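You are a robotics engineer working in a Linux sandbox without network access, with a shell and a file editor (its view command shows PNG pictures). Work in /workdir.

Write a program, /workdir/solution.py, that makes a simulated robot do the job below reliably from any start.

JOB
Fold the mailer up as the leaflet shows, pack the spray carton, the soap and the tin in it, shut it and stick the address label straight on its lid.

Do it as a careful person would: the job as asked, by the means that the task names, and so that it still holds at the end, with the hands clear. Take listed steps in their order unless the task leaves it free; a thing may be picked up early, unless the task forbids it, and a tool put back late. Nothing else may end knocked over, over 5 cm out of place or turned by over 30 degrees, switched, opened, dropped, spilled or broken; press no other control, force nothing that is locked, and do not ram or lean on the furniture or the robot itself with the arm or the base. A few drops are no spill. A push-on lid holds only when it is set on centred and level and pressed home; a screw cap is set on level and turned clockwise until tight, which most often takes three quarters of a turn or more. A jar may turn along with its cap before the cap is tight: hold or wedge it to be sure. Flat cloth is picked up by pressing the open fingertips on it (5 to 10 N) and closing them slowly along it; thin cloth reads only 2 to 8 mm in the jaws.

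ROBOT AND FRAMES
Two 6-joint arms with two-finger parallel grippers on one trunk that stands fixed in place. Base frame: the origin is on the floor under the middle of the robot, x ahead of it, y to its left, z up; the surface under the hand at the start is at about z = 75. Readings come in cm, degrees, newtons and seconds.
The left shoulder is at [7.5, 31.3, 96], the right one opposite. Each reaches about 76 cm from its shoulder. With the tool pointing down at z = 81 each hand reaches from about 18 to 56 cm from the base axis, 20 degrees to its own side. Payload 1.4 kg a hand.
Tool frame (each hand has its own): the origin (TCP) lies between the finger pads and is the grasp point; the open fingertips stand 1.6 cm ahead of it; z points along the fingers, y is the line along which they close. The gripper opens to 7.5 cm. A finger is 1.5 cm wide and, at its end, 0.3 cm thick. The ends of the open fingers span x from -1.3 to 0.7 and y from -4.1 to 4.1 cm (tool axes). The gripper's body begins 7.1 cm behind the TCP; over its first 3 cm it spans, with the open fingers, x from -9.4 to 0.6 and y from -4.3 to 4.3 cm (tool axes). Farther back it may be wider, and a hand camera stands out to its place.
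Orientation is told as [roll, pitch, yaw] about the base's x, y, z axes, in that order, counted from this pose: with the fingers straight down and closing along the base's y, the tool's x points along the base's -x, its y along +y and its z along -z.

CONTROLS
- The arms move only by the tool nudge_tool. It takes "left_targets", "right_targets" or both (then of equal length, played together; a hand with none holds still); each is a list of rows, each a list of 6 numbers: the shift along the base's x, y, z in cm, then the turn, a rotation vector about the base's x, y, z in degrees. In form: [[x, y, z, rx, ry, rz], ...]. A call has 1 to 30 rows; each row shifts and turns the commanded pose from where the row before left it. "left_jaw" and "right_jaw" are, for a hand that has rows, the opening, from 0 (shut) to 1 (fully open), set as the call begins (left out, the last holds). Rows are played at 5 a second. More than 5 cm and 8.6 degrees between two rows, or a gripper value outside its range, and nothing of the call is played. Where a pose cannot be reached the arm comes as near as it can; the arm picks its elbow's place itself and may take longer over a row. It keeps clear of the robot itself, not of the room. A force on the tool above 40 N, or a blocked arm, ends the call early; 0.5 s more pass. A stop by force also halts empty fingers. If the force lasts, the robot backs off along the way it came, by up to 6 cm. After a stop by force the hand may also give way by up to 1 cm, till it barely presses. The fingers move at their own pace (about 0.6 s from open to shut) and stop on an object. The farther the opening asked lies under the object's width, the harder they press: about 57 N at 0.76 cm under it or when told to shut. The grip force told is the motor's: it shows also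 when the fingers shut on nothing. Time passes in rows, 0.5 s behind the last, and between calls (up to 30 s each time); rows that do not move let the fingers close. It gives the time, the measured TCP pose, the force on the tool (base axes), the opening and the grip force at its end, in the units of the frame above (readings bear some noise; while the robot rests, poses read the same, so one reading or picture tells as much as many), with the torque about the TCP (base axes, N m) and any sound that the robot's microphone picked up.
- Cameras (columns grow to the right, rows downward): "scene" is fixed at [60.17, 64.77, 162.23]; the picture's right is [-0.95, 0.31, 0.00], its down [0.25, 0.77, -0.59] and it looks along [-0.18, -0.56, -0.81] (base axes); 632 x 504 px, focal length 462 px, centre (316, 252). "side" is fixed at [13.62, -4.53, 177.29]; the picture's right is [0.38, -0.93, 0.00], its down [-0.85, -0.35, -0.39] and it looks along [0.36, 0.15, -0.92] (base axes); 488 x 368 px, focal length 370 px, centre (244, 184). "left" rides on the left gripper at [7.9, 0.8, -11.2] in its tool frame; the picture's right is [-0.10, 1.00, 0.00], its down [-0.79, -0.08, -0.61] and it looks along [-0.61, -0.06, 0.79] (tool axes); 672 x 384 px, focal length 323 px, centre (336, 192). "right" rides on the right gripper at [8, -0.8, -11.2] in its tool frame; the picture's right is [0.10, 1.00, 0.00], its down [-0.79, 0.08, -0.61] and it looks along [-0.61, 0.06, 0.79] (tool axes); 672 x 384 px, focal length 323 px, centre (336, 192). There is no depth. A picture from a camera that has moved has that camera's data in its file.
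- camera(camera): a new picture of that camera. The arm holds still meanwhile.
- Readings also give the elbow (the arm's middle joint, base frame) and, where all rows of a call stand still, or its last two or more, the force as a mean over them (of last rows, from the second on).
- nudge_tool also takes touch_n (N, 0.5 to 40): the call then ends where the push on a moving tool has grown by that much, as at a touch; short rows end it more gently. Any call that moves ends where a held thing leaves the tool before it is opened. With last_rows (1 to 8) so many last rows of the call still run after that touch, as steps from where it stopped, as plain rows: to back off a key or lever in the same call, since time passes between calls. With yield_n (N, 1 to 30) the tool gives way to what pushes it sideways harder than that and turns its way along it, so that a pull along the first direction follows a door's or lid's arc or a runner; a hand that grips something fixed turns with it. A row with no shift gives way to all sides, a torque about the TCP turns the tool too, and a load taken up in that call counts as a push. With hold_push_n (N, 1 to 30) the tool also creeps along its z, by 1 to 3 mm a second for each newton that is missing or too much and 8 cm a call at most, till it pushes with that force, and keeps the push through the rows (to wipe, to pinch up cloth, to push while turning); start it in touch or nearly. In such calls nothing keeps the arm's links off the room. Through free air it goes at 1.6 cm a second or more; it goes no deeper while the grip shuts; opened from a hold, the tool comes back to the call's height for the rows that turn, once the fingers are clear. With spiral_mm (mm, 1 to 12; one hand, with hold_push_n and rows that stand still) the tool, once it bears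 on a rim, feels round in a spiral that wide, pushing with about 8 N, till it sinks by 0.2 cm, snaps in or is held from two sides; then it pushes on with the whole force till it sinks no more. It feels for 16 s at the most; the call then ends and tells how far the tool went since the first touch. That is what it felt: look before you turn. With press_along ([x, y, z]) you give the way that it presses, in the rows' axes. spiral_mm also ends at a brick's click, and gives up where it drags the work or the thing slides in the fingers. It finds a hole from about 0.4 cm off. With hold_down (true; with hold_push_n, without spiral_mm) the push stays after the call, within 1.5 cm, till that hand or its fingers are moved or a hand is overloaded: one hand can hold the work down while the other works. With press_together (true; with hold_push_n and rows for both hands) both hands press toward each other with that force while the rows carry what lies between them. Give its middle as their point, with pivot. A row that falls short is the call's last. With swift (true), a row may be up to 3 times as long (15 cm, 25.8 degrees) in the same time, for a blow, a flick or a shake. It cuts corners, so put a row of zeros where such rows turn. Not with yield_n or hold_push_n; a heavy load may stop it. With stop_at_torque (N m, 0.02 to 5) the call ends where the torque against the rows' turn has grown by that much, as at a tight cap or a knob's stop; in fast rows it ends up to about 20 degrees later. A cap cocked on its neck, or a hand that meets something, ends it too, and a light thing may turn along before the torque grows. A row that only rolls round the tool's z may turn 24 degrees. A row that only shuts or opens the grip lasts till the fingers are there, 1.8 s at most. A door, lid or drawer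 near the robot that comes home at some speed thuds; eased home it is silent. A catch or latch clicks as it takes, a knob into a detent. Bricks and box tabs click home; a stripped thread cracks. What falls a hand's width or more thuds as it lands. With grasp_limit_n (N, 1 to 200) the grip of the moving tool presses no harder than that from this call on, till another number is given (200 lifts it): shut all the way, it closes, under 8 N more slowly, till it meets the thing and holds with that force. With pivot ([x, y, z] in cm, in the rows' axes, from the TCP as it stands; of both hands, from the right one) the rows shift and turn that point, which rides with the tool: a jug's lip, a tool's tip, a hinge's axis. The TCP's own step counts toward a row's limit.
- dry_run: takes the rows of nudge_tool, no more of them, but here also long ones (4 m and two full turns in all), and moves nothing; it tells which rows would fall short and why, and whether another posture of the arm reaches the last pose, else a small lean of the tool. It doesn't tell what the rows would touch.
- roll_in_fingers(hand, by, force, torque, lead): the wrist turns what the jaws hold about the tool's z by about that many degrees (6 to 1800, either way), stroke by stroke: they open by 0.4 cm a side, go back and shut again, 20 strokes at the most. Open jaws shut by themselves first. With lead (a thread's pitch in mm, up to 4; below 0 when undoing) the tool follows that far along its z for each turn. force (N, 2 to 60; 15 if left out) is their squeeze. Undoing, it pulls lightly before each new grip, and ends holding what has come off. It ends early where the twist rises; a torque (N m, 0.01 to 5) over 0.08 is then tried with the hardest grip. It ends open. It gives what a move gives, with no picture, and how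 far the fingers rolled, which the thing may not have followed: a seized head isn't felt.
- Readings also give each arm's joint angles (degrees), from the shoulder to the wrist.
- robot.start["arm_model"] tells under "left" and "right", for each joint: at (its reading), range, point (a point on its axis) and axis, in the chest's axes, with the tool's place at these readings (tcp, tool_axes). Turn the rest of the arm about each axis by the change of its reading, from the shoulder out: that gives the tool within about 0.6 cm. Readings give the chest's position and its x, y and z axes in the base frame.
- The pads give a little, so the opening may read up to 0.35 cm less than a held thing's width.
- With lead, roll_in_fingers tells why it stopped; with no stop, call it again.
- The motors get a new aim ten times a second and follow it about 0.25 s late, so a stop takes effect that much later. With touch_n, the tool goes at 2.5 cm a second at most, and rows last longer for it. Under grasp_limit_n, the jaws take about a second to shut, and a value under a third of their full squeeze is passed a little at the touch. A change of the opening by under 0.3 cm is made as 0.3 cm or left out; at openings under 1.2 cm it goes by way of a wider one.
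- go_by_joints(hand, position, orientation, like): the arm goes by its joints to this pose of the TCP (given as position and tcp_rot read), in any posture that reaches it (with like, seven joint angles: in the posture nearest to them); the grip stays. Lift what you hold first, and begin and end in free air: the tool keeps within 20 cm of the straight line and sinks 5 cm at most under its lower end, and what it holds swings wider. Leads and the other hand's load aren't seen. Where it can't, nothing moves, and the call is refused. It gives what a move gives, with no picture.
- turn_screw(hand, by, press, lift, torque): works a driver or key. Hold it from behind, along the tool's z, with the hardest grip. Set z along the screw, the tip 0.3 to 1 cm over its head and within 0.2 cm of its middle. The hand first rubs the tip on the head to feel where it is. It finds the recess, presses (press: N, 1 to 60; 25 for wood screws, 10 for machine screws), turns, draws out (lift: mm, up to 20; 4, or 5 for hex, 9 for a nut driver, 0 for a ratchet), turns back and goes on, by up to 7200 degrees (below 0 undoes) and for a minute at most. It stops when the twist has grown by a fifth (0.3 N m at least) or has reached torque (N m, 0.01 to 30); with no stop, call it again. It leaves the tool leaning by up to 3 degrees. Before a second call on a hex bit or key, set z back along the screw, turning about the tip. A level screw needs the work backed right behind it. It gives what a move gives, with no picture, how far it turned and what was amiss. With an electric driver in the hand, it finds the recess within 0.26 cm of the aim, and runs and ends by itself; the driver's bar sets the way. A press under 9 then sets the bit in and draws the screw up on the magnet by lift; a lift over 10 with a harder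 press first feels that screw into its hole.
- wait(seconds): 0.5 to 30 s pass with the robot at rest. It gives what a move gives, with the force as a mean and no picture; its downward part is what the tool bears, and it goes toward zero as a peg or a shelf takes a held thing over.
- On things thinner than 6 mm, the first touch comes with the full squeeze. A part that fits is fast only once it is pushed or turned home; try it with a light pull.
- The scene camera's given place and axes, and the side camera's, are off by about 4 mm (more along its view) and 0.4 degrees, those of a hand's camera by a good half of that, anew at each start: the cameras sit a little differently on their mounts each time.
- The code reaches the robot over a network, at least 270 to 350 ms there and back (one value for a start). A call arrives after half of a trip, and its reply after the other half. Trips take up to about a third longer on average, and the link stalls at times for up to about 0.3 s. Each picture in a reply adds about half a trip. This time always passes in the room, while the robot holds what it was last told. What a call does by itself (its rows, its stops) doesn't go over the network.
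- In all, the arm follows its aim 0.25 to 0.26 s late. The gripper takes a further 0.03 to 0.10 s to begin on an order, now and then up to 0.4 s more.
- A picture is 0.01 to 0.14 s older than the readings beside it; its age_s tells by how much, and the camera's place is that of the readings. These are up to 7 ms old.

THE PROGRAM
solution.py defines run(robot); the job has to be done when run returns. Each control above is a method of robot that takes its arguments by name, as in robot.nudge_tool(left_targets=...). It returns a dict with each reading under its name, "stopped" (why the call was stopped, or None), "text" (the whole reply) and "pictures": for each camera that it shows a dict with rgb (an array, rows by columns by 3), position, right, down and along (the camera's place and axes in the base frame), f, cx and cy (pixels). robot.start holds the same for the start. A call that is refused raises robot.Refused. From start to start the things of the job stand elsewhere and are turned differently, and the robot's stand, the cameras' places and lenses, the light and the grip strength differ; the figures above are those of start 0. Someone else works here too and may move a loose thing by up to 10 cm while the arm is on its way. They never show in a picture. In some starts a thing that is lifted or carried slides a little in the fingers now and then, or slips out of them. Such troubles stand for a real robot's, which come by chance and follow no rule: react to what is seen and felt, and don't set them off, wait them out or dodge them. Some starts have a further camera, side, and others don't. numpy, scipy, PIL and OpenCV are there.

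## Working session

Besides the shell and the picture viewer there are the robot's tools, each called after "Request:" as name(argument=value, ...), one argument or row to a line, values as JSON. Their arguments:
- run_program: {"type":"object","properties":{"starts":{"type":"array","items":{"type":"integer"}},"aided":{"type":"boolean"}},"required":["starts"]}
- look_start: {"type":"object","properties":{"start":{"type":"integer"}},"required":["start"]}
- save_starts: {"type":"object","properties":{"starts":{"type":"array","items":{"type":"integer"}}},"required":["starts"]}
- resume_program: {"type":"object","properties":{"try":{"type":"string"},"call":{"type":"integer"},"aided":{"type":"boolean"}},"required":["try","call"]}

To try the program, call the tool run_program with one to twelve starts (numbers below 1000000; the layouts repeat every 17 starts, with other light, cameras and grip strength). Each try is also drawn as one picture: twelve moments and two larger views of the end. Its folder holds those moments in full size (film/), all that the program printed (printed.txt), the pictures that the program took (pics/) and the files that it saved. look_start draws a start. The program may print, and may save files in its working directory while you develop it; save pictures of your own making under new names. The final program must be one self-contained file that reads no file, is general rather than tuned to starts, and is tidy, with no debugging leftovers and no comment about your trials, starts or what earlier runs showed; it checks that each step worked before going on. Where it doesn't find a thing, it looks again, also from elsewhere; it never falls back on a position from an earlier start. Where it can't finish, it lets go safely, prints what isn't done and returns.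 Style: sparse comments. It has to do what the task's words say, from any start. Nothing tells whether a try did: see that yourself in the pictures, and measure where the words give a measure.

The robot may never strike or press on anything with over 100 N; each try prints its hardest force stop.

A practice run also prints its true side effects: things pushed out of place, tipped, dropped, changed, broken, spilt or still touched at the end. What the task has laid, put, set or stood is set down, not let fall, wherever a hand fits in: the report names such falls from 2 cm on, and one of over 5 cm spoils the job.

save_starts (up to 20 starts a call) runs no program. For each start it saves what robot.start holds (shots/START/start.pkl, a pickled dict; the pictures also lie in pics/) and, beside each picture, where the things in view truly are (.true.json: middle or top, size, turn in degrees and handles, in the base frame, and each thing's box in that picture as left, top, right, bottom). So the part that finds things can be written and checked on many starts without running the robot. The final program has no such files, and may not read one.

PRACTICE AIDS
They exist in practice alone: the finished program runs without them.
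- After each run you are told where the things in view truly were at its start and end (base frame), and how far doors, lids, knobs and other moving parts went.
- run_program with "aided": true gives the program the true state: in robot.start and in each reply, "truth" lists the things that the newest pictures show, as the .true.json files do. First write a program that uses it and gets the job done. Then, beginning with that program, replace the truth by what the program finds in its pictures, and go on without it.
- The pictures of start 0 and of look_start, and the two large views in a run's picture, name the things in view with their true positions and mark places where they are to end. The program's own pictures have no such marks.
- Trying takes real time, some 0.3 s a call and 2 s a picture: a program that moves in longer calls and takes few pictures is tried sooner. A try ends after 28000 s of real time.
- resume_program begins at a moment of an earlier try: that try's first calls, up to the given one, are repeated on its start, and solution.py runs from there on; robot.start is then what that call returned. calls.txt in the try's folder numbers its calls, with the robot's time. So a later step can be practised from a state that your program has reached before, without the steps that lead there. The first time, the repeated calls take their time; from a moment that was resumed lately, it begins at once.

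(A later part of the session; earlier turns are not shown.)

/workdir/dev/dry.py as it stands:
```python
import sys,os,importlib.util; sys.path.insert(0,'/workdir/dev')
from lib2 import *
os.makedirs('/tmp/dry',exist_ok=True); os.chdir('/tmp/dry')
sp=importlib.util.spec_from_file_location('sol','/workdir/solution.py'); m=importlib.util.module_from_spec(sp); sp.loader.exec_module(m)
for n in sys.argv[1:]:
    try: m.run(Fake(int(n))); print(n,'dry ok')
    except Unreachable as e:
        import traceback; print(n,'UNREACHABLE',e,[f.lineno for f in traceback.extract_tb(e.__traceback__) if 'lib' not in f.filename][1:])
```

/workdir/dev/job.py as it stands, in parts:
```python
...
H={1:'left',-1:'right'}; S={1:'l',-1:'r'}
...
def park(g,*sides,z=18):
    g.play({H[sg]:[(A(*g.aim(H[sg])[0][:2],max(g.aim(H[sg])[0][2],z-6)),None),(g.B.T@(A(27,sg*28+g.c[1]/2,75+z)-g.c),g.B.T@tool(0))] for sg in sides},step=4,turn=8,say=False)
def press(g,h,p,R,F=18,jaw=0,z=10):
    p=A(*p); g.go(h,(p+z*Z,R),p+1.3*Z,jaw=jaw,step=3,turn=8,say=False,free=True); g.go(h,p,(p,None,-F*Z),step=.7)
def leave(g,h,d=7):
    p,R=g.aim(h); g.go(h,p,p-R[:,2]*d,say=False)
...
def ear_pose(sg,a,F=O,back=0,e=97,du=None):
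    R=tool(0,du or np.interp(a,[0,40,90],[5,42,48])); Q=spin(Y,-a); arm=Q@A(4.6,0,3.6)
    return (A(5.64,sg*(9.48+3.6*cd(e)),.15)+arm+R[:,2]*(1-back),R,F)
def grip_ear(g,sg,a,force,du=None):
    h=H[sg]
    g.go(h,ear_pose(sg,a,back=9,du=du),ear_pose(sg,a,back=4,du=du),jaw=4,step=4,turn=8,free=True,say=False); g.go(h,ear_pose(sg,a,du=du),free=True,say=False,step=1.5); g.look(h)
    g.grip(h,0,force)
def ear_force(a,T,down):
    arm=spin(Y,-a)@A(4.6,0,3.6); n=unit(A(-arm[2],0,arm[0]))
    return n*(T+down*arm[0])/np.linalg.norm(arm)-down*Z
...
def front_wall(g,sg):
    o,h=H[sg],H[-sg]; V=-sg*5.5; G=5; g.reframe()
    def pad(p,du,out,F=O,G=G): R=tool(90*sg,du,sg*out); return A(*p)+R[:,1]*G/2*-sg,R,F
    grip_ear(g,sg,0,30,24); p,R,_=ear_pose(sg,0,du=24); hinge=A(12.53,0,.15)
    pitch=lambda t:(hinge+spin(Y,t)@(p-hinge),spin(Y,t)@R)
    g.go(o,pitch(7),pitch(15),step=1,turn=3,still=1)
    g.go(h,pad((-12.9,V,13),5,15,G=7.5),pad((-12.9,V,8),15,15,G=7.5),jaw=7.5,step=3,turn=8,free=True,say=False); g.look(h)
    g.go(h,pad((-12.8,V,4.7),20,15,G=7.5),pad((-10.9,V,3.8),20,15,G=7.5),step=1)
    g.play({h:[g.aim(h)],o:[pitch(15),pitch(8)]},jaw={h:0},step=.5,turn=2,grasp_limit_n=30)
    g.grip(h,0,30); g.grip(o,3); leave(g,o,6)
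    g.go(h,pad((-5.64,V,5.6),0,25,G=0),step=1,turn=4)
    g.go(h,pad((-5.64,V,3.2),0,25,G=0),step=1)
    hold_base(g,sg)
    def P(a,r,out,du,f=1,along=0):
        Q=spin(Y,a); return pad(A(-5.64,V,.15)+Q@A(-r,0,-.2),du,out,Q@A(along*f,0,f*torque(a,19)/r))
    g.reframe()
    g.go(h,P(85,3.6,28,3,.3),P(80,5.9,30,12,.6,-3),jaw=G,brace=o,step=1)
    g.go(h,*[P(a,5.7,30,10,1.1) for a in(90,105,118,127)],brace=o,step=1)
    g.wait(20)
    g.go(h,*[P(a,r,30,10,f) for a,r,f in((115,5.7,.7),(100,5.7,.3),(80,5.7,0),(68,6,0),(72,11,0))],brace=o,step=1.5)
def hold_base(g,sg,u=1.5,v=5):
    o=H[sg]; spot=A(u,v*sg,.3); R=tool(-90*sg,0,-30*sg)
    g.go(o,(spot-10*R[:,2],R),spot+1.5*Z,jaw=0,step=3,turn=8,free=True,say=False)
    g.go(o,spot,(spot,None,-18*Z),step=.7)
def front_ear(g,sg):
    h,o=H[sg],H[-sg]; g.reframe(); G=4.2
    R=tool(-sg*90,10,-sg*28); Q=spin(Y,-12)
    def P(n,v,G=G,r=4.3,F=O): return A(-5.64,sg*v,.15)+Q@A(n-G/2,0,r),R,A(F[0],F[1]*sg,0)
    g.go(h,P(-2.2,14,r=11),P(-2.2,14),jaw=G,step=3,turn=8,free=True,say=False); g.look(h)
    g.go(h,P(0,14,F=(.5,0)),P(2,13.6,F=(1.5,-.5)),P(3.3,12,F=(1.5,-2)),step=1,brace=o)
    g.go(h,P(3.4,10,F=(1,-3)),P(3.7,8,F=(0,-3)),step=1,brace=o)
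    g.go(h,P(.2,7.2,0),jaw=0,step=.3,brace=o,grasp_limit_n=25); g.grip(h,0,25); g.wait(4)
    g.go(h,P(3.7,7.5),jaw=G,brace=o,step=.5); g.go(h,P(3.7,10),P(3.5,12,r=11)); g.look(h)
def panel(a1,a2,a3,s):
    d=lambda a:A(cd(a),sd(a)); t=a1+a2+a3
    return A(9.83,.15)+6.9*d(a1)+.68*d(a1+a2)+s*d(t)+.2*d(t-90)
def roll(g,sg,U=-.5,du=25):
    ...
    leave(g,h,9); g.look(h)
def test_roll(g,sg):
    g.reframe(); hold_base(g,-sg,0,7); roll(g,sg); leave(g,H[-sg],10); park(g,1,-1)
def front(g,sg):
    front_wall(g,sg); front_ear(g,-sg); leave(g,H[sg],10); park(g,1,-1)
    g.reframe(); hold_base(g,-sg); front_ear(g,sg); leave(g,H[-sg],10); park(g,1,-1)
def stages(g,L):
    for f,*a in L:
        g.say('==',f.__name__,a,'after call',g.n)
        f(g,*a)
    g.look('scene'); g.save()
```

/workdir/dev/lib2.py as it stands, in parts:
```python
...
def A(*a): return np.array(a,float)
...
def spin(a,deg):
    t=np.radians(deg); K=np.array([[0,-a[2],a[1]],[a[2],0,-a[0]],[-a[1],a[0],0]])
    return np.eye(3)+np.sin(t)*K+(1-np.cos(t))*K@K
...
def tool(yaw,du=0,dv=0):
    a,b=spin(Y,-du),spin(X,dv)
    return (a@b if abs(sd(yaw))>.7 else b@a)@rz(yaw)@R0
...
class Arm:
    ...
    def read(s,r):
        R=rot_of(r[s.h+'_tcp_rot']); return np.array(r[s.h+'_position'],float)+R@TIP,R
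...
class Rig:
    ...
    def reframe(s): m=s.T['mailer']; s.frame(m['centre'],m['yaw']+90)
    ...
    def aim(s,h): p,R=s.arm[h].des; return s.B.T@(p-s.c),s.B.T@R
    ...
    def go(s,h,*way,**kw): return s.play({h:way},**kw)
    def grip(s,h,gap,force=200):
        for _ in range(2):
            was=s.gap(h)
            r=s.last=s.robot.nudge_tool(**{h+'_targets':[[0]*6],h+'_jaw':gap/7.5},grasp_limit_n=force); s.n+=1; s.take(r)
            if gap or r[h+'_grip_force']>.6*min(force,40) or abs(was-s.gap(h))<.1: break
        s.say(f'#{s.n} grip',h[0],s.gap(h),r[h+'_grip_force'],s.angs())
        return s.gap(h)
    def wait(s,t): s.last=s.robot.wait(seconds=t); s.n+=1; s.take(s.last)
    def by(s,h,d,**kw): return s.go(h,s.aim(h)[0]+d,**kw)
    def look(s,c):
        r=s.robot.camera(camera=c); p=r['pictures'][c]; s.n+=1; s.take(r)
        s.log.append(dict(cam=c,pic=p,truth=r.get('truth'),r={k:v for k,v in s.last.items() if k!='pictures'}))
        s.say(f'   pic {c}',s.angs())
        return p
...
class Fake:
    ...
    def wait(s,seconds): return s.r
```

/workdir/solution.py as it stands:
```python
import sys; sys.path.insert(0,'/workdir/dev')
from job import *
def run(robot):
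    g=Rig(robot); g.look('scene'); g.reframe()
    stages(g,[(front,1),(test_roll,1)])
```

View /tmp/m.png

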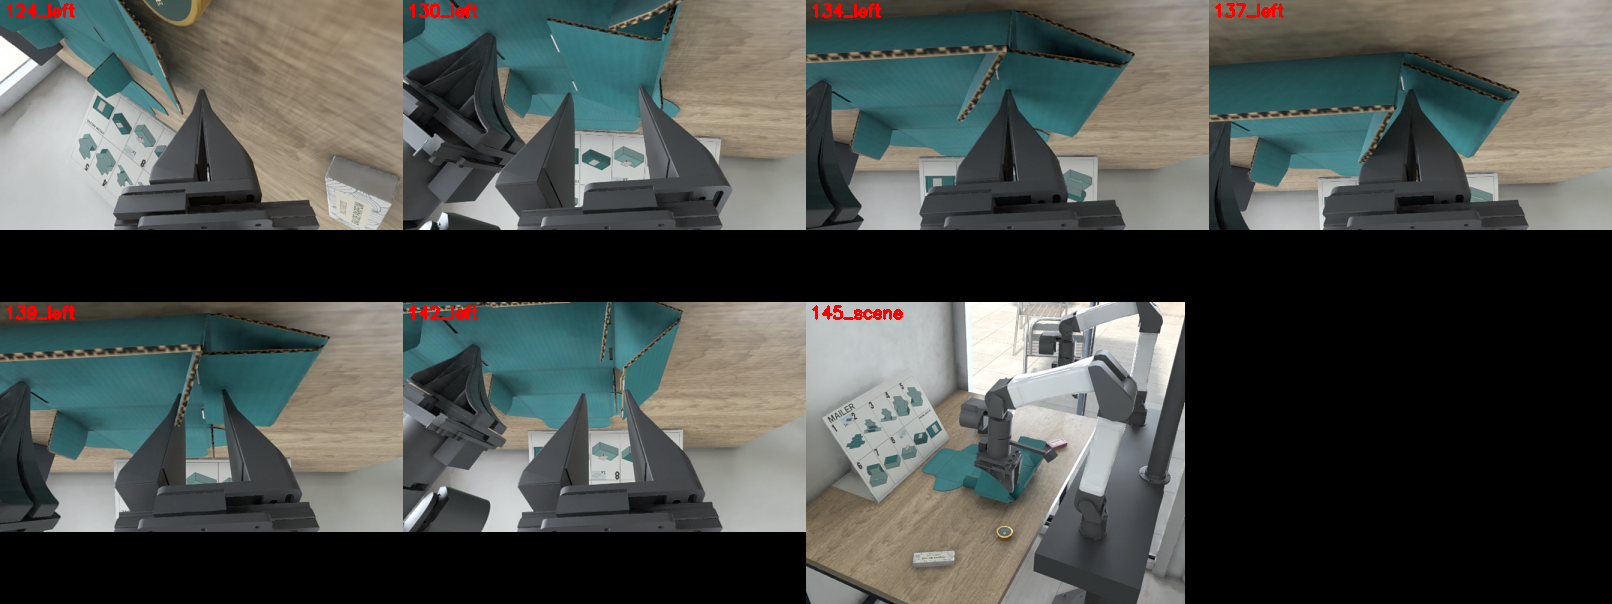

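```bash
cd /workdir; python3 - <<'E'
s=open('dev/job.py').read()
i=s.index("def front_ear"); j=s.index("def panel")
s=s[:i]+'''def front_ear(g,sg):
    h,o=H[sg],H[-sg]; g.reframe()
    R=tool(-sg*90,13,-sg*28); Q=spin(Y,-13)
    def P(n,v,G=5.4,r=4.3,F=O): return A(-5.64,sg*v,.15)+Q@A(n-G/2,0,r),R,A(F[0],F[1]*sg,0)
    g.go(h,P(-2.2,14,r=11),P(-2.2,14),jaw=5.4,step=3,turn=8,free=True,say=False); g.look(h)
    g.go(h,P(0,14,F=(.5,0)),P(2,13.8,F=(1.5,-.5)),P(3.4,12.6,F=(1.5,-1)),P(3.4,10.4,F=(.5,-2)),step=1,brace=o)
    g.go(h,P(3.3,10,3.8,F=(0,-2)),P(3.3,8,3.8,F=(0,-3)),jaw=3.8,step=.7,brace=o,grasp_limit_n=200)
    g.go(h,P(.2,7.2,0),jaw=0,step=.3,brace=o,grasp_limit_n=25); g.grip(h,0,25); g.wait(3)
    g.go(h,P(3.5,7.5,4.2),jaw=4.2,brace=o,step=.5); g.go(h,P(3.3,10,4.2),P(3.3,12,4.2,r=11)); g.look(h)
'''+s[j:]
i=s.index("    G=5.2\n"); j=s.index("def test_roll")
s=s[:i]+'''    g.go(h,P(panel(72,14,52,4.9),20,7.5),jaw=7.5,step=.6,grasp_limit_n=200)
    g.go(h,P((5.6,8.3),17,7.5),P((5.3,7),15,7.5,(0,-1)),step=1); g.look(h)
    g.go(h,P((5.3,6.2),10,5,(0,-2)),jaw=5,step=.5)
    g.go(h,P((5.6,4.6),3,4.6,(0,-3)),jaw=4.6,step=.5); g.look(h)
    g.go(h,P((7,3.3),0,3,(0,-3)),jaw=3,step=.5)
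    g.go(h,P((9.5,2.6),0,0,(0,-3)),jaw=0,step=.5,grasp_limit_n=20); g.grip(h,0,20); g.look(h)
    g.go(h,P((9.5,2.3),0,0,(0,-10)),still=3); g.grip(h,0,50); g.look(h)
    g.go(h,P((9.5,2.6),0),jaw=3,grasp_limit_n=200,still=3); g.look(h)
    leave(g,h,9); g.look(h)
'''+s[j:]
open('dev/job.py','w').write(s)
E
AT=38,8 python3 dev/dry.py 3
```

```text
3 dry ok
```

Request:
resume_program(
  try="027_start3",
  call=43,
  aided=true,
)

```text
start 3: the program ran to its end; ended at 277 s after 73 calls; force stops 0; side effects: none; picture: runs/038_start3/film.png
truly, at the start (base frame, cm): mailer middle [40.2, 9.3, 75.1], turned -89.0 degrees; spray carton middle [42.0, 47.9, 75.9], turned -149.0 degrees; mailer inside top [40.6, 9.3, 75.3], turned -89.0 degrees; soap middle [31.4, -19.2, 75.8], turned 57.0 degrees; tin middle [29.3, 31.5, 75.8], turned 24.0 degrees; address label middle [54.8, -23.6, 82.5], turned -67.0 degrees; mailer left front ear middle [30.9, 21.1, 75.1], turned to -0.0 degrees (shut 90.0, open 0.0); mailer right front ear middle [31.5, -2.9, 75.1], turned to -0.0 degrees (shut 90.0, open 0.0); mailer left outer wall middle [39.9, 22.6, 75.1], turned to -0.0 degrees (shut 90.0, open 0.0); mailer left wall top middle [39.8, 26.3, 75.1], turned to 0.0 degrees (shut 90.0, open 0.0); mailer left inner wall middle [39.7, 30.1, 75.1], turned to 0.0 degrees (shut 90.0, open 0.0); mailer front wall middle [31.1, 9.1, 75.1], turned to 0.0 degrees (shut 90.0, open 0.0); mailer right wall top middle [40.6, -7.8, 75.1], turned to 0.0 degrees (shut 90.0, open 0.0); mailer right outer wall middle [40.5, -4.0, 75.1], turned to -0.0 degrees (shut 90.0, open 0.0); mailer right inner wall middle [40.6, -11.5, 75.1], turned to 0.0 degrees (shut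 90.0, open 0.0); mailer left back ear middle [48.9, 21.5, 75.1], turned to 0.0 degrees (shut 90.0, open 0.0)
truly, at the end (base frame, cm): mailer middle [38.3, 6.8, 75.1], turned -86.0 degrees; spray carton middle [42.0, 47.9, 75.9], turned -149.0 degrees; mailer inside top [38.7, 6.8, 75.3], turned -86.0 degrees; soap middle [31.4, -19.2, 75.8], turned 57.0 degrees; tin middle [29.3, 31.5, 75.8], turned 24.0 degrees; address label middle [54.8, -23.6, 82.5], turned -67.0 degrees; mailer left inner wall middle [36.9, 24.4, 80.5], turned to 62.9 degrees (shut 90.0, open 0.0); mailer left front ear middle [31.5, 17.8, 78.8], turned to 39.0 degrees (shut 90.0, open 0.0); mailer left wall top middle [37.0, 23.6, 77.0], turned to 3.7 degrees (shut 90.0, open 0.0); mailer left outer wall middle [37.3, 19.9, 76.0], turned to 14.7 degrees (shut 90.0, open 0.0); mailer right inner wall middle [39.9, -13.7, 76.4], turned to 13.0 degrees (shut 90.0, open 0.0); mailer right wall top middle [39.6, -10.2, 75.2], turned to 6.5 degrees (shut 90.0, open 0.0); mailer right front ear middle [33.8, -2.6, 79.3], turned to 100.5 degrees (shut 90.0, open 0.0); mailer right outer wall middle [39.3, -6.5, 75.2], turned to 0.0 degrees (shut 90.0, open 0.0); mailer left back ear middle [46.5, 17.0, 77.7], turned to 88.1 degrees (shut 90.0, open 0.0); mailer front wall middle [30.9, 6.2, 78.1], turned to 59.7 degrees (shut 90.0, open 0.0)
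truly, parts that move: mailer left front ear turns from 90 (shut) to 0 (open) degrees: -0 at the start, -0 to 73.4 on the way, 39 at the end; mailer right front ear turns from 90 (shut) to 0 (open) degrees: -0 at the start, -1.4 to 172 on the way, 100.5 at the end; mailer left outer wall turns from 90 (shut) to 0 (open) degrees: -0 at the start, -0.2 to 50.1 on the way, 14.7 at the end; mailer left wall top turns from 90 (shut) to 0 (open) degrees: 0 at the start, 0 to 15.5 on the way, 3.7 at the end; mailer left inner wall turns from 90 (shut) to 0 (open) degrees: 0 at the start, 0 to 109.3 on the way, 62.9 at the end; mailer front wall turns from 90 (shut) to 0 (open) degrees: 0 at the start, 0 to 125.8 on the way, 59.7 at the end; mailer right wall top turns from 90 (shut) to 0 (open) degrees: 0 at the start, 0 to 6.9 on the way, 6.5 at the end; mailer right outer wall turns from 90 (shut) to 0 (open) degrees: -0 at the start, -0.4 to 2.6 on the way, 0 at the end
```

```bash
cd /workdir; tail -n +14 $(ls -dt runs/*|head -1)/o.txt | grep -v '0.3\] e.*| $' | head -c 6000; python3 dev/mont.py last 4 0.6 8:
```

```text
#17 l [1.5 5.  0.3] e [-0.3  0.1 -0.3] F [ 0  0 19] g 0.0 | @=(38.4, 7.1, 75.1, 2, 0) rowa=1
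#18 r [-4.4 -5.5  6.4] e [ 0.3 -0.4  0. ] F [ 0  1 -2] g 5.02 | @=(38.5, 7.1, 75.1, 2, 0) fwa=79 rowa=0
#19 r [ 0.1 -5.5  5.3] e [-0.2 -0.6  0.1] F [-10  -4   7] g 5.05 | fwa=126
#21 r [-6.8 -5.5 11. ] e [-0.3 -0.4 -0.2] F [-1 -3 -3] g 4.99 | fwa=74
   pic right 
#24 r [ -5.9 -10.4   4.5] e [ 0.1 -0.1  0.1] F [-2 -5  2] g 5.42 | fwa=75 rfea=79
#25 r [-5.2 -8.   4.7] e [-0.4  0.5  0. ] F [-1 -4  0] g 3.8 | fwa=74 rfea=122
#26 r [-6.4 -7.2  4.4] e [-0.  -0.1  0. ] F [ 0 -2  0] g 1.16 | fwa=75 rfea=160
#27 grip r 0.52 23.9 fwa=78 rfea=172
#29 r [-5.2 -7.5  4.7] e [-0.2 -0.5 -0.5] F [-3 -2  0] g 4.23 | fwa=73 rfea=120
#30 r [ -6.9 -12.   11.1] e [-0.3 -0.3 -0.2] F [-1  0 -3] g 4.23 | rfea=101
   pic right 
#35 r [ 1.5 -5.   0.3] e [-0.5 -0.4  0. ] F [-1 -2 24] g 0.0 | li=0 rlwi=1
   pic left 
#38 l [-5.9 10.4  4.5] e [-0.8  0.6 -0.4] F [-1  4  0] g 5.39 | fwa=92 lfea=60
#39 l [-5.2  8.   4.7] e [-1.4  2.6 -0.7] F [-11  14  10] g 3.77 | lfea=72
#40 l [-6.4  7.2  4.4] e [ 0.5  3.6 -0.1] F [ 1 11  7] g 0.67 | @=(38.5, 7.1, 75.1, 3, 0) fwa=86 lfea=71
#42 grip l 0.0 2.1 @=(38.5, 7.0, 75.1, 3, 0) fwa=84 lfea=70
#44 l [-5.2  7.5  4.7] e [-1.8  3.1 -0.8] F [-10   8   9] g 4.21 | fwa=92 lfea=73
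#45 l [-6.9 12.  11.1] e [-0.1 -0.   0.1] F [-1 -1 -4] g 4.23 | fwa=75 lfea=39 rfea=100
   pic left 
== test_roll [1] after call 48
   pic left 
#53 l [-0.5 11.4 11.1] e [-0.1  0.3 -0.2] F [-3  4 -1] g 0.0 | fwa=54 lfea=62 liwa=56 lowa=50 lwto=16 rwto=6
#54 l [-0.5 12.   9.5] e [ 0.1  0.4 -0.1] F [ 0 -1  2] g 7.51 | fwa=57 lfea=55 liwa=40 lowa=41 lwto=8
#55 l [-0.5  8.9  6. ] e [ 0.3  2.  -0. ] F [-4  8  6] g 7.51 | fwa=62 lfea=46 liwa=96 lowa=29 lwto=15
   pic left lowa=28
#57 l [-0.5  7.8  5.8] e [ 0.3  4.2 -0.3] F [0 9 8] g 5.08 | fwa=61 lfea=48 lowa=29
#58 l [-0.5  7.9  4.5] e [0.2 4.7 0.4] F [1 9 9] g 4.64 | fwa=64 lfea=42 liwa=98 lowa=24
   pic left 
#60 l [-0.5  8.5  3.3] e [0.2 5.5 0.5] F [ 1 11 10] g 3.16 | fwa=71 lfea=33 liwa=101 lowa=14 lwto=14
#61 l [-0.5  9.5  2.6] e [-0.4  5.8 -0.3] F [5 7 6] g 1.42 | @=(38.3, 6.9, 75.1, 4, 0) fwa=75 lfea=31 liwa=109 lowa=0 lwto=10
#62 grip l 0.78 14.1 liwa=108 lwto=3
   pic left @=(38.3, 6.8, 75.1, 4, 0) liwa=106 lwto=1
#64 l [-0.5  9.5  2.3] e [-0.6  6.8  0.3] F [ 5  9 16] g 0.35 | lwto=0
#65 grip l 0.23 57.0 
   pic left 
#67 l [-0.5  9.5  2.6] e [-0.6  4.8  0.1] F [0 7 1] g 3.1 | fwa=67 lfea=43 liwa=109 lowa=6 lwto=11
   pic left 
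   pic left fwa=60 lfea=39 liwa=63 lowa=15
   pic scene lwto=4
/workdir/runs/038_start3 7
```

View /tmp/m.png

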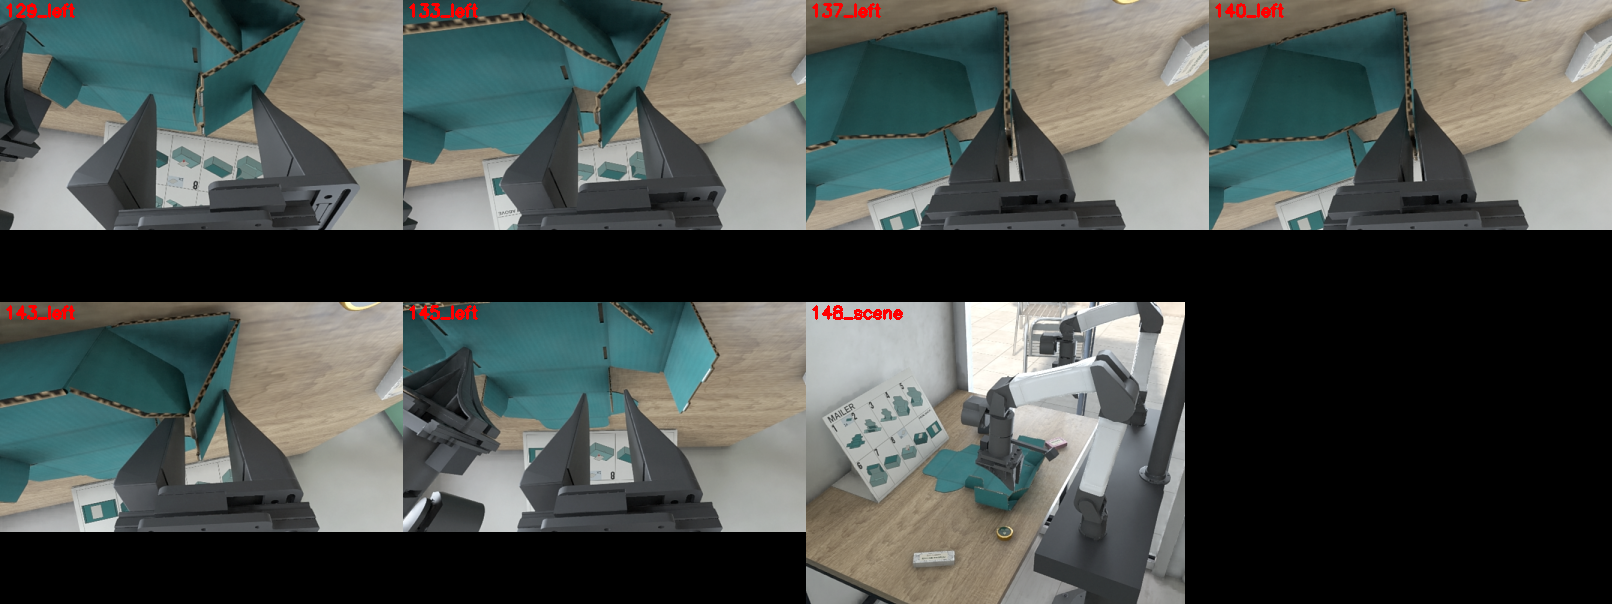

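```bash
cd /workdir; python3 - <<'E'
s=open('dev/job.py').read()
s=s.replace("""    g.go(h,*[P(a,r,30,10,f) for a,r,f in((115,5.7,.7),(100,5.7,.3),(80,5.7,0),(68,6,0),(72,11,0))],brace=o,step=1.5)
""","""    g.go(h,*[P(a,r,30,10,f) for a,r,f in((115,5.7,.7),(100,5.7,.3),(80,5.7,0))],on_wall(-sg,0,4.5),brace=o,step=1.5)
    g.grip(h,0,40); leave(g,o,10); g.by(h,O); g.go(h,(g.aim(h)[0],None,-10*Z))
def on_wall(sg,n,v,r=4.3,F=O,out=30):
    return A(-5.64,sg*v,.15)+spin(Y,-11)@A(n,0,r),tool(-sg*90,11,-sg*out),A(F[0],F[1]*sg,0)
""")
i=s.index("def front_ear"); j=s.index("def panel")
s=s[:i]+'''def front_ear(g,sg):
    h,o=H[sg],H[-sg]; g.reframe()
    def P(n,v,G=5.4,r=4.3,F=O): return on_wall(sg,n-G/2,v,r,F,34)
    g.go(h,P(-2.2,17,r=11),P(-2.2,14.5),jaw=5.4,step=3,turn=8,free=True,say=False); g.look(h)
    g.go(h,P(0,14.4,F=(.5,0)),P(2,14,F=(1.5,-.5)),P(3.4,12.6,F=(1.5,-1)),P(3.4,10.2,F=(.5,-2)),step=1,brace=o)
    g.go(h,P(3.3,9.8,4.2,F=(0,-2)),P(3.3,7.8,4.2,F=(0,-3)),jaw=4.2,step=.7,brace=o,grasp_limit_n=200)
    g.go(h,P(.1,7,0),jaw=0,step=.3,brace=o,grasp_limit_n=30); g.grip(h,0,30)
def let_go(g,sg):
    h=H[sg]; p=g.aim(h)[0]; v=abs(p[1])
    g.go(h,on_wall(sg,.5,v),on_wall(sg,1.2,v),jaw=4.2,step=.4,grasp_limit_n=200); g.go(h,on_wall(sg,1.2,v+2.5),on_wall(sg,1.2,v+5,11))
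'''+s[j:]
i=s.index("def front(g,sg)"); j=s.index("def stages")
s=s[:i]+'''def front(g,sg):
    front_wall(g,sg); front_ear(g,sg); g.go(H[sg],(g.aim(H[sg])[0],None,-10*Z)); let_go(g,-sg)
    front_ear(g,-sg); g.wait(3); let_go(g,-sg); let_go(g,sg); g.look(H[sg]); park(g,1,-1)
'''+s[j:]
open('dev/job.py','w').write(s)
E
AT=38,8 python3 dev/dry.py 3
```

```text
3 dry ok
```

Request:
resume_program(
  try="027_start3",
  call=43,
  aided=true,
)

```text
start 3: the program ran to its end; ended at 266 s after 72 calls; force stops 0; side effects: none; picture: runs/039_start3/film.png
truly, at the start (base frame, cm): mailer middle [40.2, 9.3, 75.1], turned -89.0 degrees; spray carton middle [42.0, 47.9, 75.9], turned -149.0 degrees; mailer inside top [40.6, 9.3, 75.3], turned -89.0 degrees; soap middle [31.4, -19.2, 75.8], turned 57.0 degrees; tin middle [29.3, 31.5, 75.8], turned 24.0 degrees; address label middle [54.8, -23.6, 82.5], turned -67.0 degrees; mailer left front ear middle [30.9, 21.1, 75.1], turned to -0.0 degrees (shut 90.0, open 0.0); mailer right front ear middle [31.5, -2.9, 75.1], turned to -0.0 degrees (shut 90.0, open 0.0); mailer left outer wall middle [39.9, 22.6, 75.1], turned to -0.0 degrees (shut 90.0, open 0.0); mailer left wall top middle [39.8, 26.3, 75.1], turned to 0.0 degrees (shut 90.0, open 0.0); mailer left inner wall middle [39.7, 30.1, 75.1], turned to 0.0 degrees (shut 90.0, open 0.0); mailer front wall middle [31.1, 9.1, 75.1], turned to 0.0 degrees (shut 90.0, open 0.0); mailer right wall top middle [40.6, -7.8, 75.1], turned to 0.0 degrees (shut 90.0, open 0.0); mailer right outer wall middle [40.5, -4.0, 75.1], turned to -0.0 degrees (shut 90.0, open 0.0); mailer right inner wall middle [40.6, -11.5, 75.1], turned to 0.0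 degrees (shut 90.0, open 0.0); mailer left back ear middle [48.9, 21.5, 75.1], turned to 0.0 degrees (shut 90.0, open 0.0)
truly, at the end (base frame, cm): mailer middle [39.6, 6.6, 75.1], turned -88.0 degrees; spray carton middle [42.0, 47.9, 75.9], turned -149.0 degrees; mailer inside top [40.0, 6.6, 75.3], turned -88.0 degrees; soap middle [31.4, -19.2, 75.8], turned 57.0 degrees; tin middle [29.3, 31.5, 75.8], turned 24.0 degrees; address label middle [54.8, -23.6, 82.5], turned -67.0 degrees; mailer left inner wall middle [39.3, 18.2, 83.8], turned to 69.2 degrees (shut 90.0, open 0.0); mailer left wall top middle [39.2, 20.5, 81.1], turned to 11.8 degrees (shut 90.0, open 0.0); mailer left front ear middle [34.7, 15.9, 79.2], turned to 89.4 degrees (shut 90.0, open 0.0); mailer left outer wall middle [39.2, 18.4, 78.0], turned to 55.1 degrees (shut 90.0, open 0.0); mailer right inner wall middle [40.2, -14.0, 76.4], turned to 12.9 degrees (shut 90.0, open 0.0); mailer right front ear middle [33.0, -5.6, 78.2], turned to -0.4 degrees (shut 90.0, open 0.0); mailer right wall top middle [40.1, -10.5, 75.2], turned to 6.4 degrees (shut 90.0, open 0.0); mailer right outer wall middle [40.0, -6.7, 75.2], turned to 0.3 degrees (shut 90.0, open 0.0); mailer front wall middle [32.6, 6.4, 78.3], turned to 67.7 degrees (shut 90.0, open 0.0); mailer left back ear middle [48.3, 16.4, 77.7], turned to 87.8 degrees (shut 90.0, open 0.0)
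truly, parts that move: mailer left front ear turns from 90 (shut) to 0 (open) degrees: -0 at the start, -0 to 172 on the way, 89.4 at the end; mailer right front ear turns from 90 (shut) to 0 (open) degrees: -0 at the start, -1.4 to -0 on the way, -0.4 at the end; mailer left outer wall turns from 90 (shut) to 0 (open) degrees: -0 at the start, -0.2 to 99 on the way, 55.1 at the end; mailer left wall top turns from 90 (shut) to 0 (open) degrees: 0 at the start, 0 to 26.7 on the way, 11.8 at the end; mailer left inner wall turns from 90 (shut) to 0 (open) degrees: 0 at the start, 0 to 121.8 on the way, 69.2 at the end; mailer front wall turns from 90 (shut) to 0 (open) degrees: 0 at the start, 0 to 126.4 on the way, 67.7 at the end; mailer right wall top turns from 90 (shut) to 0 (open) degrees: 0 at the start, 0 to 6.9 on the way, 6.4 at the end; mailer right outer wall turns from 90 (shut) to 0 (open) degrees: -0 at the start, -0.4 to 2.6 on the way, 0.3 at the end
```

```bash
cd /workdir; tail -n +14 $(ls -dt runs/*|head -1)/o.txt | grep -v '0.3\] e.*| $' | head -c 6000; python3 dev/mont.py last 4 0.6 7:
```

```text
#17 l [1.5 5.  0.3] e [-0.3  0.1 -0.3] F [-1  2 18] g 0.0 | @=(38.4, 7.0, 75.1, 2, 0) rowa=1
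#18 r [-4.4 -5.5  6.4] e [ 0.2 -0.3  0. ] F [ 4  4 -2] g 5.02 | @=(38.5, 7.0, 75.1, 2, 0) fwa=79 rowa=0
#19 r [ 0.1 -5.5  5.3] e [-0.1 -0.6 -0. ] F [-9 -2  8] g 5.05 | fwa=126
#21 r [-6.5 -4.5  4.4] e [-0.5 -0.2 -0.5] F [0 0 1] g 4.99 | fwa=75
#22 grip r 0.23 35.3 fwa=79
#24 r [-6.5 -4.5  4.4] e [-0.  -0.2 -0.5] F [ 0 -2  1] g 0.23 | 
#25 r [-6.5 -4.5  4.4] e [-0.2 -0.3 -0.7] F [-2 -2 11] g 0.23 | 
   pic left 
#28 l [-5.8 10.2  4.5] e [ 0.1 -0.1  0.1] F [-2  2  0] g 5.42 | @=(38.6, 6.9, 75.2, 1, 0) lfea=91
#28 r [-6.6 -4.5  4.4] e [-0.2 -0.2 -0.7] F [-1 -3 11] g 0.23 | 
#29 l [-5.3  7.8  4.6] e [ 0.7 -0.9  0.5] F [-2  1  2] g 4.23 | lfea=126
#29 r [-6.6 -4.5  4.4] e [-0.1 -0.1 -0.7] F [-1 -4 11] g 0.2 | 
#30 l [-6.4  7.   4.4] e [ 0.7 -0.2  0.5] F [ 4  1 -1] g 0.67 | @=(38.8, 6.8, 75.2, 0, 0) lfea=172
#30 r [-6.6 -4.5  4.4] e [-0.1 -0.2 -0.7] F [-1 -1 10] g 0.23 | 
#31 grip l 0.67 40.2 
#32 l [-6.4  7.   4.4] e [0.6 0.  0.4] F [1 3 9] g 0.67 | fwa=78
#33 r [-5.3 -4.5  4.6] e [-0.6 -0.6 -1. ] F [-1 -1  0] g 4.23 | 
#34 r [-6.6 -9.5 11.2] e [-0.4 -0.3 -0.2] F [ 0  1 -1] g 4.23 | 
   pic right 
#37 r [ -5.8 -10.2   4.5] e [0.4 1.3 0.5] F [-3 -3  1] g 5.45 | fwa=77 rfea=0
#37 l [-6.9  7.   4.4] e [ 0.4 -0.1  0.4] F [-2  2  9] g 0.64 | 
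#38 r [-5.3 -7.8  4.6] e [-0.1  1.3  0.3] F [-3 -3  1] g 4.23 | 
#38 l [-6.9  7.   4.4] e [ 0.4 -0.1  0.4] F [0 3 9] g 0.64 | 
#39 r [-6.4 -7.   4.4] e [ 0.1 -0.1 -0.3] F [2 0 2] g 0.29 | @=(39.0, 6.9, 75.2, 1, 0) fwa=79
#39 l [-6.9  7.   4.4] e [0.6 0.  0.4] F [2 0 6] g 0.64 | 
#40 grip r 0.26 26.4 
#42 r [-5.3 -7.   4.6] e [-0.4 -0.1 -0.4] F [-2 -2  1] g 4.15 | fwa=78 rwto=6
#43 r [ -6.6 -12.   11.2] e [-0.  -0.2 -0. ] F [ 0  0 -2] g 4.15 | 
#44 l [-5.3  7.   4.6] e [-0.3  0.2 -0.2] F [-5  1  1] g 4.26 | @=(39.3, 5.7, 75.1, 3, 0) fwa=67 lfea=118
#45 l [-6.6 12.  11.2] e [0.2 0.3 0.3] F [-2 -1 -2] g 4.26 | @=(39.8, 6.5, 75.2, 0, 0) fwa=68 lfea=104
   pic left 
== test_roll [1] after call 47
#49 r [ 0.  -7.   0.3] e [-0.3 -0.2  0.1] F [-2 -1 23] g 0.0 | @=(39.8, 6.5, 75.1, 0, 0) li=0 rlwi=1
   pic left 
#52 l [-0.5 11.4 11.1] e [0.2 0.2 0.3] F [ 0  2 -1] g 0.0 | liwa=45 lowa=58 lwto=13
#53 l [-0.5 12.   9.5] e [0.5 0.1 0.3] F [0 0 2] g 7.51 | liwa=37 lowa=80 lwto=9
#54 l [-0.5  8.9  6. ] e [ 0.6 -0.5  0.4] F [-1  1  3] g 7.51 | lfea=118 liwa=59 lowa=99 lwto=16
   pic left fwa=67
#56 l [-0.5  7.8  5.8] e [ 0.5 -0.1  0.2] F [-3  2  2] g 4.99 | lfea=113 liwa=78 lowa=98
#57 l [-0.5  7.9  4.5] e [ 0.4 -0.5  0.4] F [-3  3  6] g 4.61 | fwa=68 lfea=114 liwa=96 lwto=15
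   pic left 
#59 l [-0.5  8.5  3.3] e [ 0.6 -0.7  2.1] F [-10   7  25] g 3.31 | lfea=112 liwa=113 lowa=99 lwto=1
#60 l [-0.5  9.5  2.6] e [ 0.7 -1.4  2.7] F [-9  2 28] g 3.22 | lfea=110 liwa=110 lowa=98 lwto=5
#61 grip l 3.19 16.6 lfea=108 liwa=111 lowa=97 lwto=6
   pic left 
#63 l [-0.5  9.5  2.3] e [ 0.6 -0.8  2.5] F [-9  3 30] g 2.93 | lfea=102 liwa=119 lowa=95
#64 grip l 2.41 40.3 lfea=90 liwa=122 lowa=90 lwto=21
   pic left liwa=120 lwto=23
#66 l [-0.5  9.5  2.6] e [ 1.1 -0.6  1.2] F [-1  0  0] g 3.07 | lfea=89 liwa=117 lwto=26
   pic left lwto=27
   !! 68 ['stopped in row 4 (left hand): the held thing left the tool; the commanded pose is now the measured one']
   pic left @=(39.6, 6.6, 75.1, 2, 0) liwa=78 lowa=73 lwto=13
   pic scene liwa=69 lowa=55 lwto=12
/workdir/runs/039_start3 7
```

View /tmp/m.png

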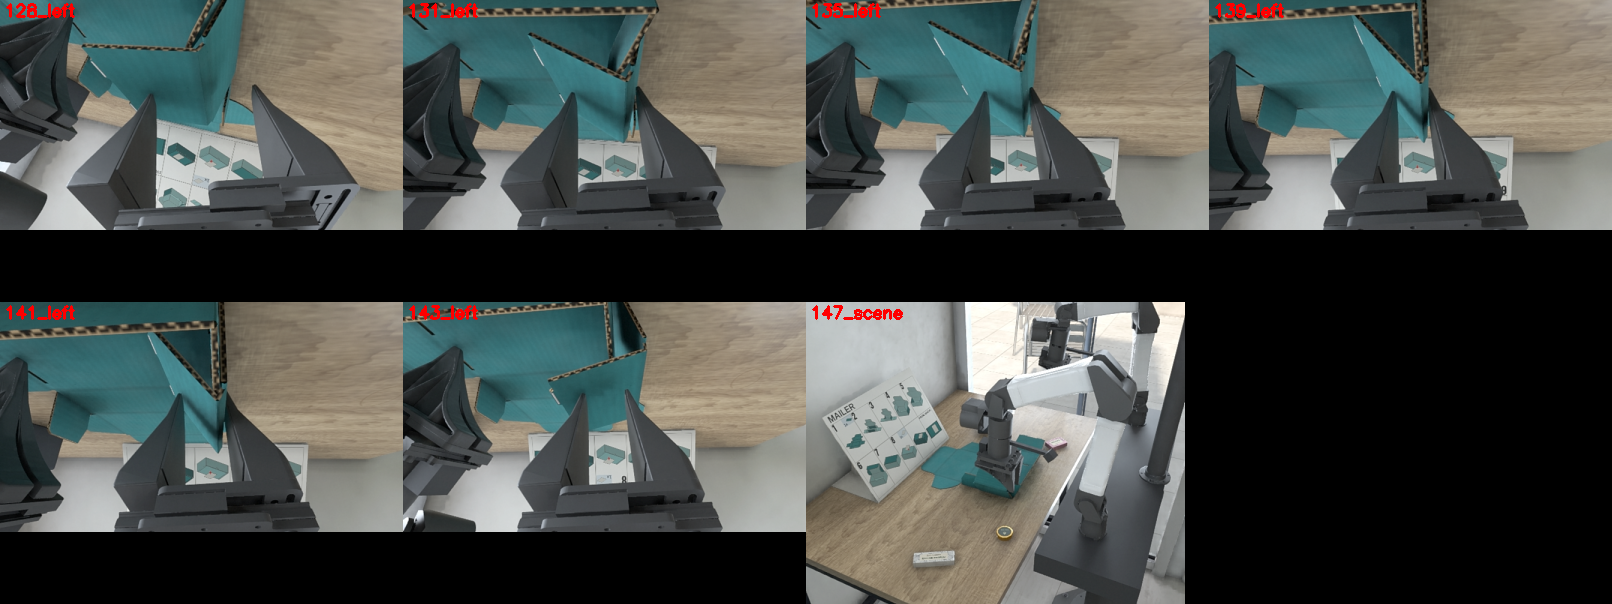

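```bash
cd /workdir; python3 - <<'E'
s=open('dev/job.py').read()
s=s.replace("P(-2.2,17,r=11),P(-2.2,14.5)","P(-2.2,16,r=11),P(-2.2,13.5)").replace("P(0,14.4,F=(.5,0)),P(2,14,F=(1.5,-.5)),P(3.4,12.6,F=(1.5,-1))","P(0,13.5,F=(.5,0)),P(2,13.1,F=(1.5,-.5)),P(3.3,11.9,F=(1.5,-1))")
i=s.index("def let_go"); j=s.index("def panel")
s=s[:i]+'''def let_go(g,sg,ear=True):
    h=H[sg]; p=g.aim(h)[0]; v=abs(p[1])
    g.go(h,on_wall(sg,0,v),on_wall(sg,1,v),jaw=4.2,step=.4,grasp_limit_n=200); g.go(h,on_wall(sg,1,v+1,8.5),on_wall(sg,1,v+3,12))
'''+s[j:]
i=s.index("def front(g,sg)"); j=s.index("def stages")
s=s[:i]+'''def front(g,sg):
    front_wall(g,sg); front_ear(g,sg); g.go(H[sg],(g.aim(H[sg])[0],None,-10*Z)); let_go(g,-sg)
    front_ear(g,-sg); g.go(H[-sg],(g.aim(H[-sg])[0],None,-10*Z)); let_go(g,sg); g.reframe(); hold_base(g,sg,1,5); let_go(g,-sg); leave(g,H[sg],10); g.look(H[sg]); park(g,1,-1)
def walls(g,sg):
    h,o=H[sg],H[-sg]
    g.reframe(); press(g,o,(1,-1*sg,.3),tool(0,28,28*sg),20,z=12); grip_ear(g,sg,0,10,8)
    def P(a,du,f=0): return ear_pose(sg,a,ear_force(a,f,0),du=du,e=90)
    g.go(h,*[P(a,8+a/4,f) for a,f in((8,15),(20,28),(35,32),(50,34),(65,34))],step=1,brace=o)
    g.grip(h,0,40)
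    g.go(h,P(75,35,15),P(88,50,10),step=.7,turn=4,brace=o)
    leave(g,o,11); g.go(h,P(82,44),step=.7); g.reframe()
    R=tool(sg*90,0,sg*20); p=A(0,-sg*9.2,7)
    g.go(o,(p+A(-3,-sg*2,7),R),p+1.5*Z,jaw=7.5,step=3,turn=8,free=True); g.look(o)
    g.go(o,p,(p-.5*Z,None,-8*Z),step=.4); g.grip(h,3); g.look(o)
    g.go(o,(p-1*Z,None,-14*Z),jaw=5,step=.2,grasp_limit_n=200,still=2); g.look(o)
    leave(g,h,9); g.reframe(); roll(g,sg); leave(g,o,8); park(g,1,-1)
'''+s[j:]
open('dev/job.py','w').write(s)
E
sed -i 's/(test_roll,1)/(walls,1)/' solution.py
AT=38,8 python3 dev/dry.py 3
```

```text
3 dry ok
```

```bash
cd /workdir; sed -i 's/p=A(0,-sg\*9.2,7)/p=A(0,-sg*9.6,7)/' dev/job.py
```

```text
(no output)
```

Request:
resume_program(
  try="027_start3",
  call=43,
  aided=true,
)

```text
start 3: the program ran to its end; ended at 305 s after 93 calls; force stops 0; side effects: none; picture: runs/040_start3/film.png
truly, at the start (base frame, cm): mailer middle [40.2, 9.3, 75.1], turned -89.0 degrees; spray carton middle [42.0, 47.9, 75.9], turned -149.0 degrees; mailer inside top [40.6, 9.3, 75.3], turned -89.0 degrees; soap middle [31.4, -19.2, 75.8], turned 57.0 degrees; tin middle [29.3, 31.5, 75.8], turned 24.0 degrees; address label middle [54.8, -23.6, 82.5], turned -67.0 degrees; mailer left front ear middle [30.9, 21.1, 75.1], turned to -0.0 degrees (shut 90.0, open 0.0); mailer right front ear middle [31.5, -2.9, 75.1], turned to -0.0 degrees (shut 90.0, open 0.0); mailer left outer wall middle [39.9, 22.6, 75.1], turned to -0.0 degrees (shut 90.0, open 0.0); mailer left wall top middle [39.8, 26.3, 75.1], turned to 0.0 degrees (shut 90.0, open 0.0); mailer left inner wall middle [39.7, 30.1, 75.1], turned to 0.0 degrees (shut 90.0, open 0.0); mailer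 front wall middle [31.1, 9.1, 75.1], turned to 0.0 degrees (shut 90.0, open 0.0); mailer right wall top middle [40.6, -7.8, 75.1], turned to 0.0 degrees (shut 90.0, open 0.0); mailer right outer wall middle [40.5, -4.0, 75.1], turned to -0.0 degrees (shut 90.0, open 0.0); mailer right inner wall middle [40.6, -11.5, 75.1], turned to 0.0 degrees (shut 90.0, open 0.0); mailer left back ear middle [48.9, 21.5, 75.1], turned to 0.0 degrees (shut 90.0, open 0.0)
truly, at the end (base frame, cm): mailer middle [37.1, -7.3, 75.6], turned -78.0 degrees; spray carton middle [42.0, 47.9, 75.9], turned -149.0 degrees; mailer inside top [37.5, -7.2, 75.7], turned -78.0 degrees; soap middle [30.1, -24.8, 75.8], turned 51.0 degrees; tin middle [29.3, 31.5, 75.8], turned 24.0 degrees; address label middle [54.8, -23.6, 82.5], turned -67.0 degrees; mailer right front ear middle [34.4, -16.9, 80.0], turned to 102.9 degrees (shut 90.0, open 0.0); mailer right inner wall middle [41.4, -27.4, 77.7], turned to 12.9 degrees (shut 90.0, open 0.0); mailer front wall middle [30.2, -8.7, 78.7], turned to 67.1 degrees (shut 90.0, open 0.0); mailer right wall top middle [40.7, -24.0, 76.4], turned to 6.6 degrees (shut 90.0, open 0.0); mailer right outer wall middle [39.9, -20.3, 76.2], turned to -0.2 degrees (shut 90.0, open 0.0); mailer left inner wall middle [33.0, 11.4, 80.2], turned to 28.0 degrees (shut 90.0, open 0.0); mailer right back ear middle [45.6, -14.7, 80.0], turned to 95.7 degrees (shut 90.0, open 0.0); mailer left wall top middle [33.6, 9.0, 77.5], turned to 2.5 degrees (shut 90.0, open 0.0); mailer left front ear middle [30.6, 0.6, 79.2], turned to 103.0 degrees (shut 90.0, open 0.0); mailer right lid wing middle [54.6, -14.7, 83.5], turned to 1.7 degrees (shut 90.0, open 0.0)
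truly, parts that move: mailer left front ear turns from 90 (shut) to 0 (open) degrees: -0 at the start, -0 to 172 on the way, 103 at the end; mailer right front ear turns from 90 (shut) to 0 (open) degrees: -0 at the start, -1.4 to 172 on the way, 102.9 at the end; mailer left outer wall turns from 90 (shut) to 0 (open) degrees: -0 at the start, -0.2 to 46.7 on the way, 21.3 at the end; mailer left wall top turns from 90 (shut) to 0 (open) degrees: 0 at the start, 0 to 13.5 on the way, 2.5 at the end; mailer left inner wall turns from 90 (shut) to 0 (open) degrees: 0 at the start, 0 to 58.2 on the way, 28 at the end; mailer front wall turns from 90 (shut) to 0 (open) degrees: 0 at the start, 0 to 127 on the way, 67.1 at the end; mailer right wall top turns from 90 (shut) to 0 (open) degrees: 0 at the start, 0 to 6.9 on the way, 6.6 at the end; mailer right outer wall turns from 90 (shut) to 0 (open) degrees: -0 at the start, -0.4 to 4.6 on the way, -0.2 at the end
```

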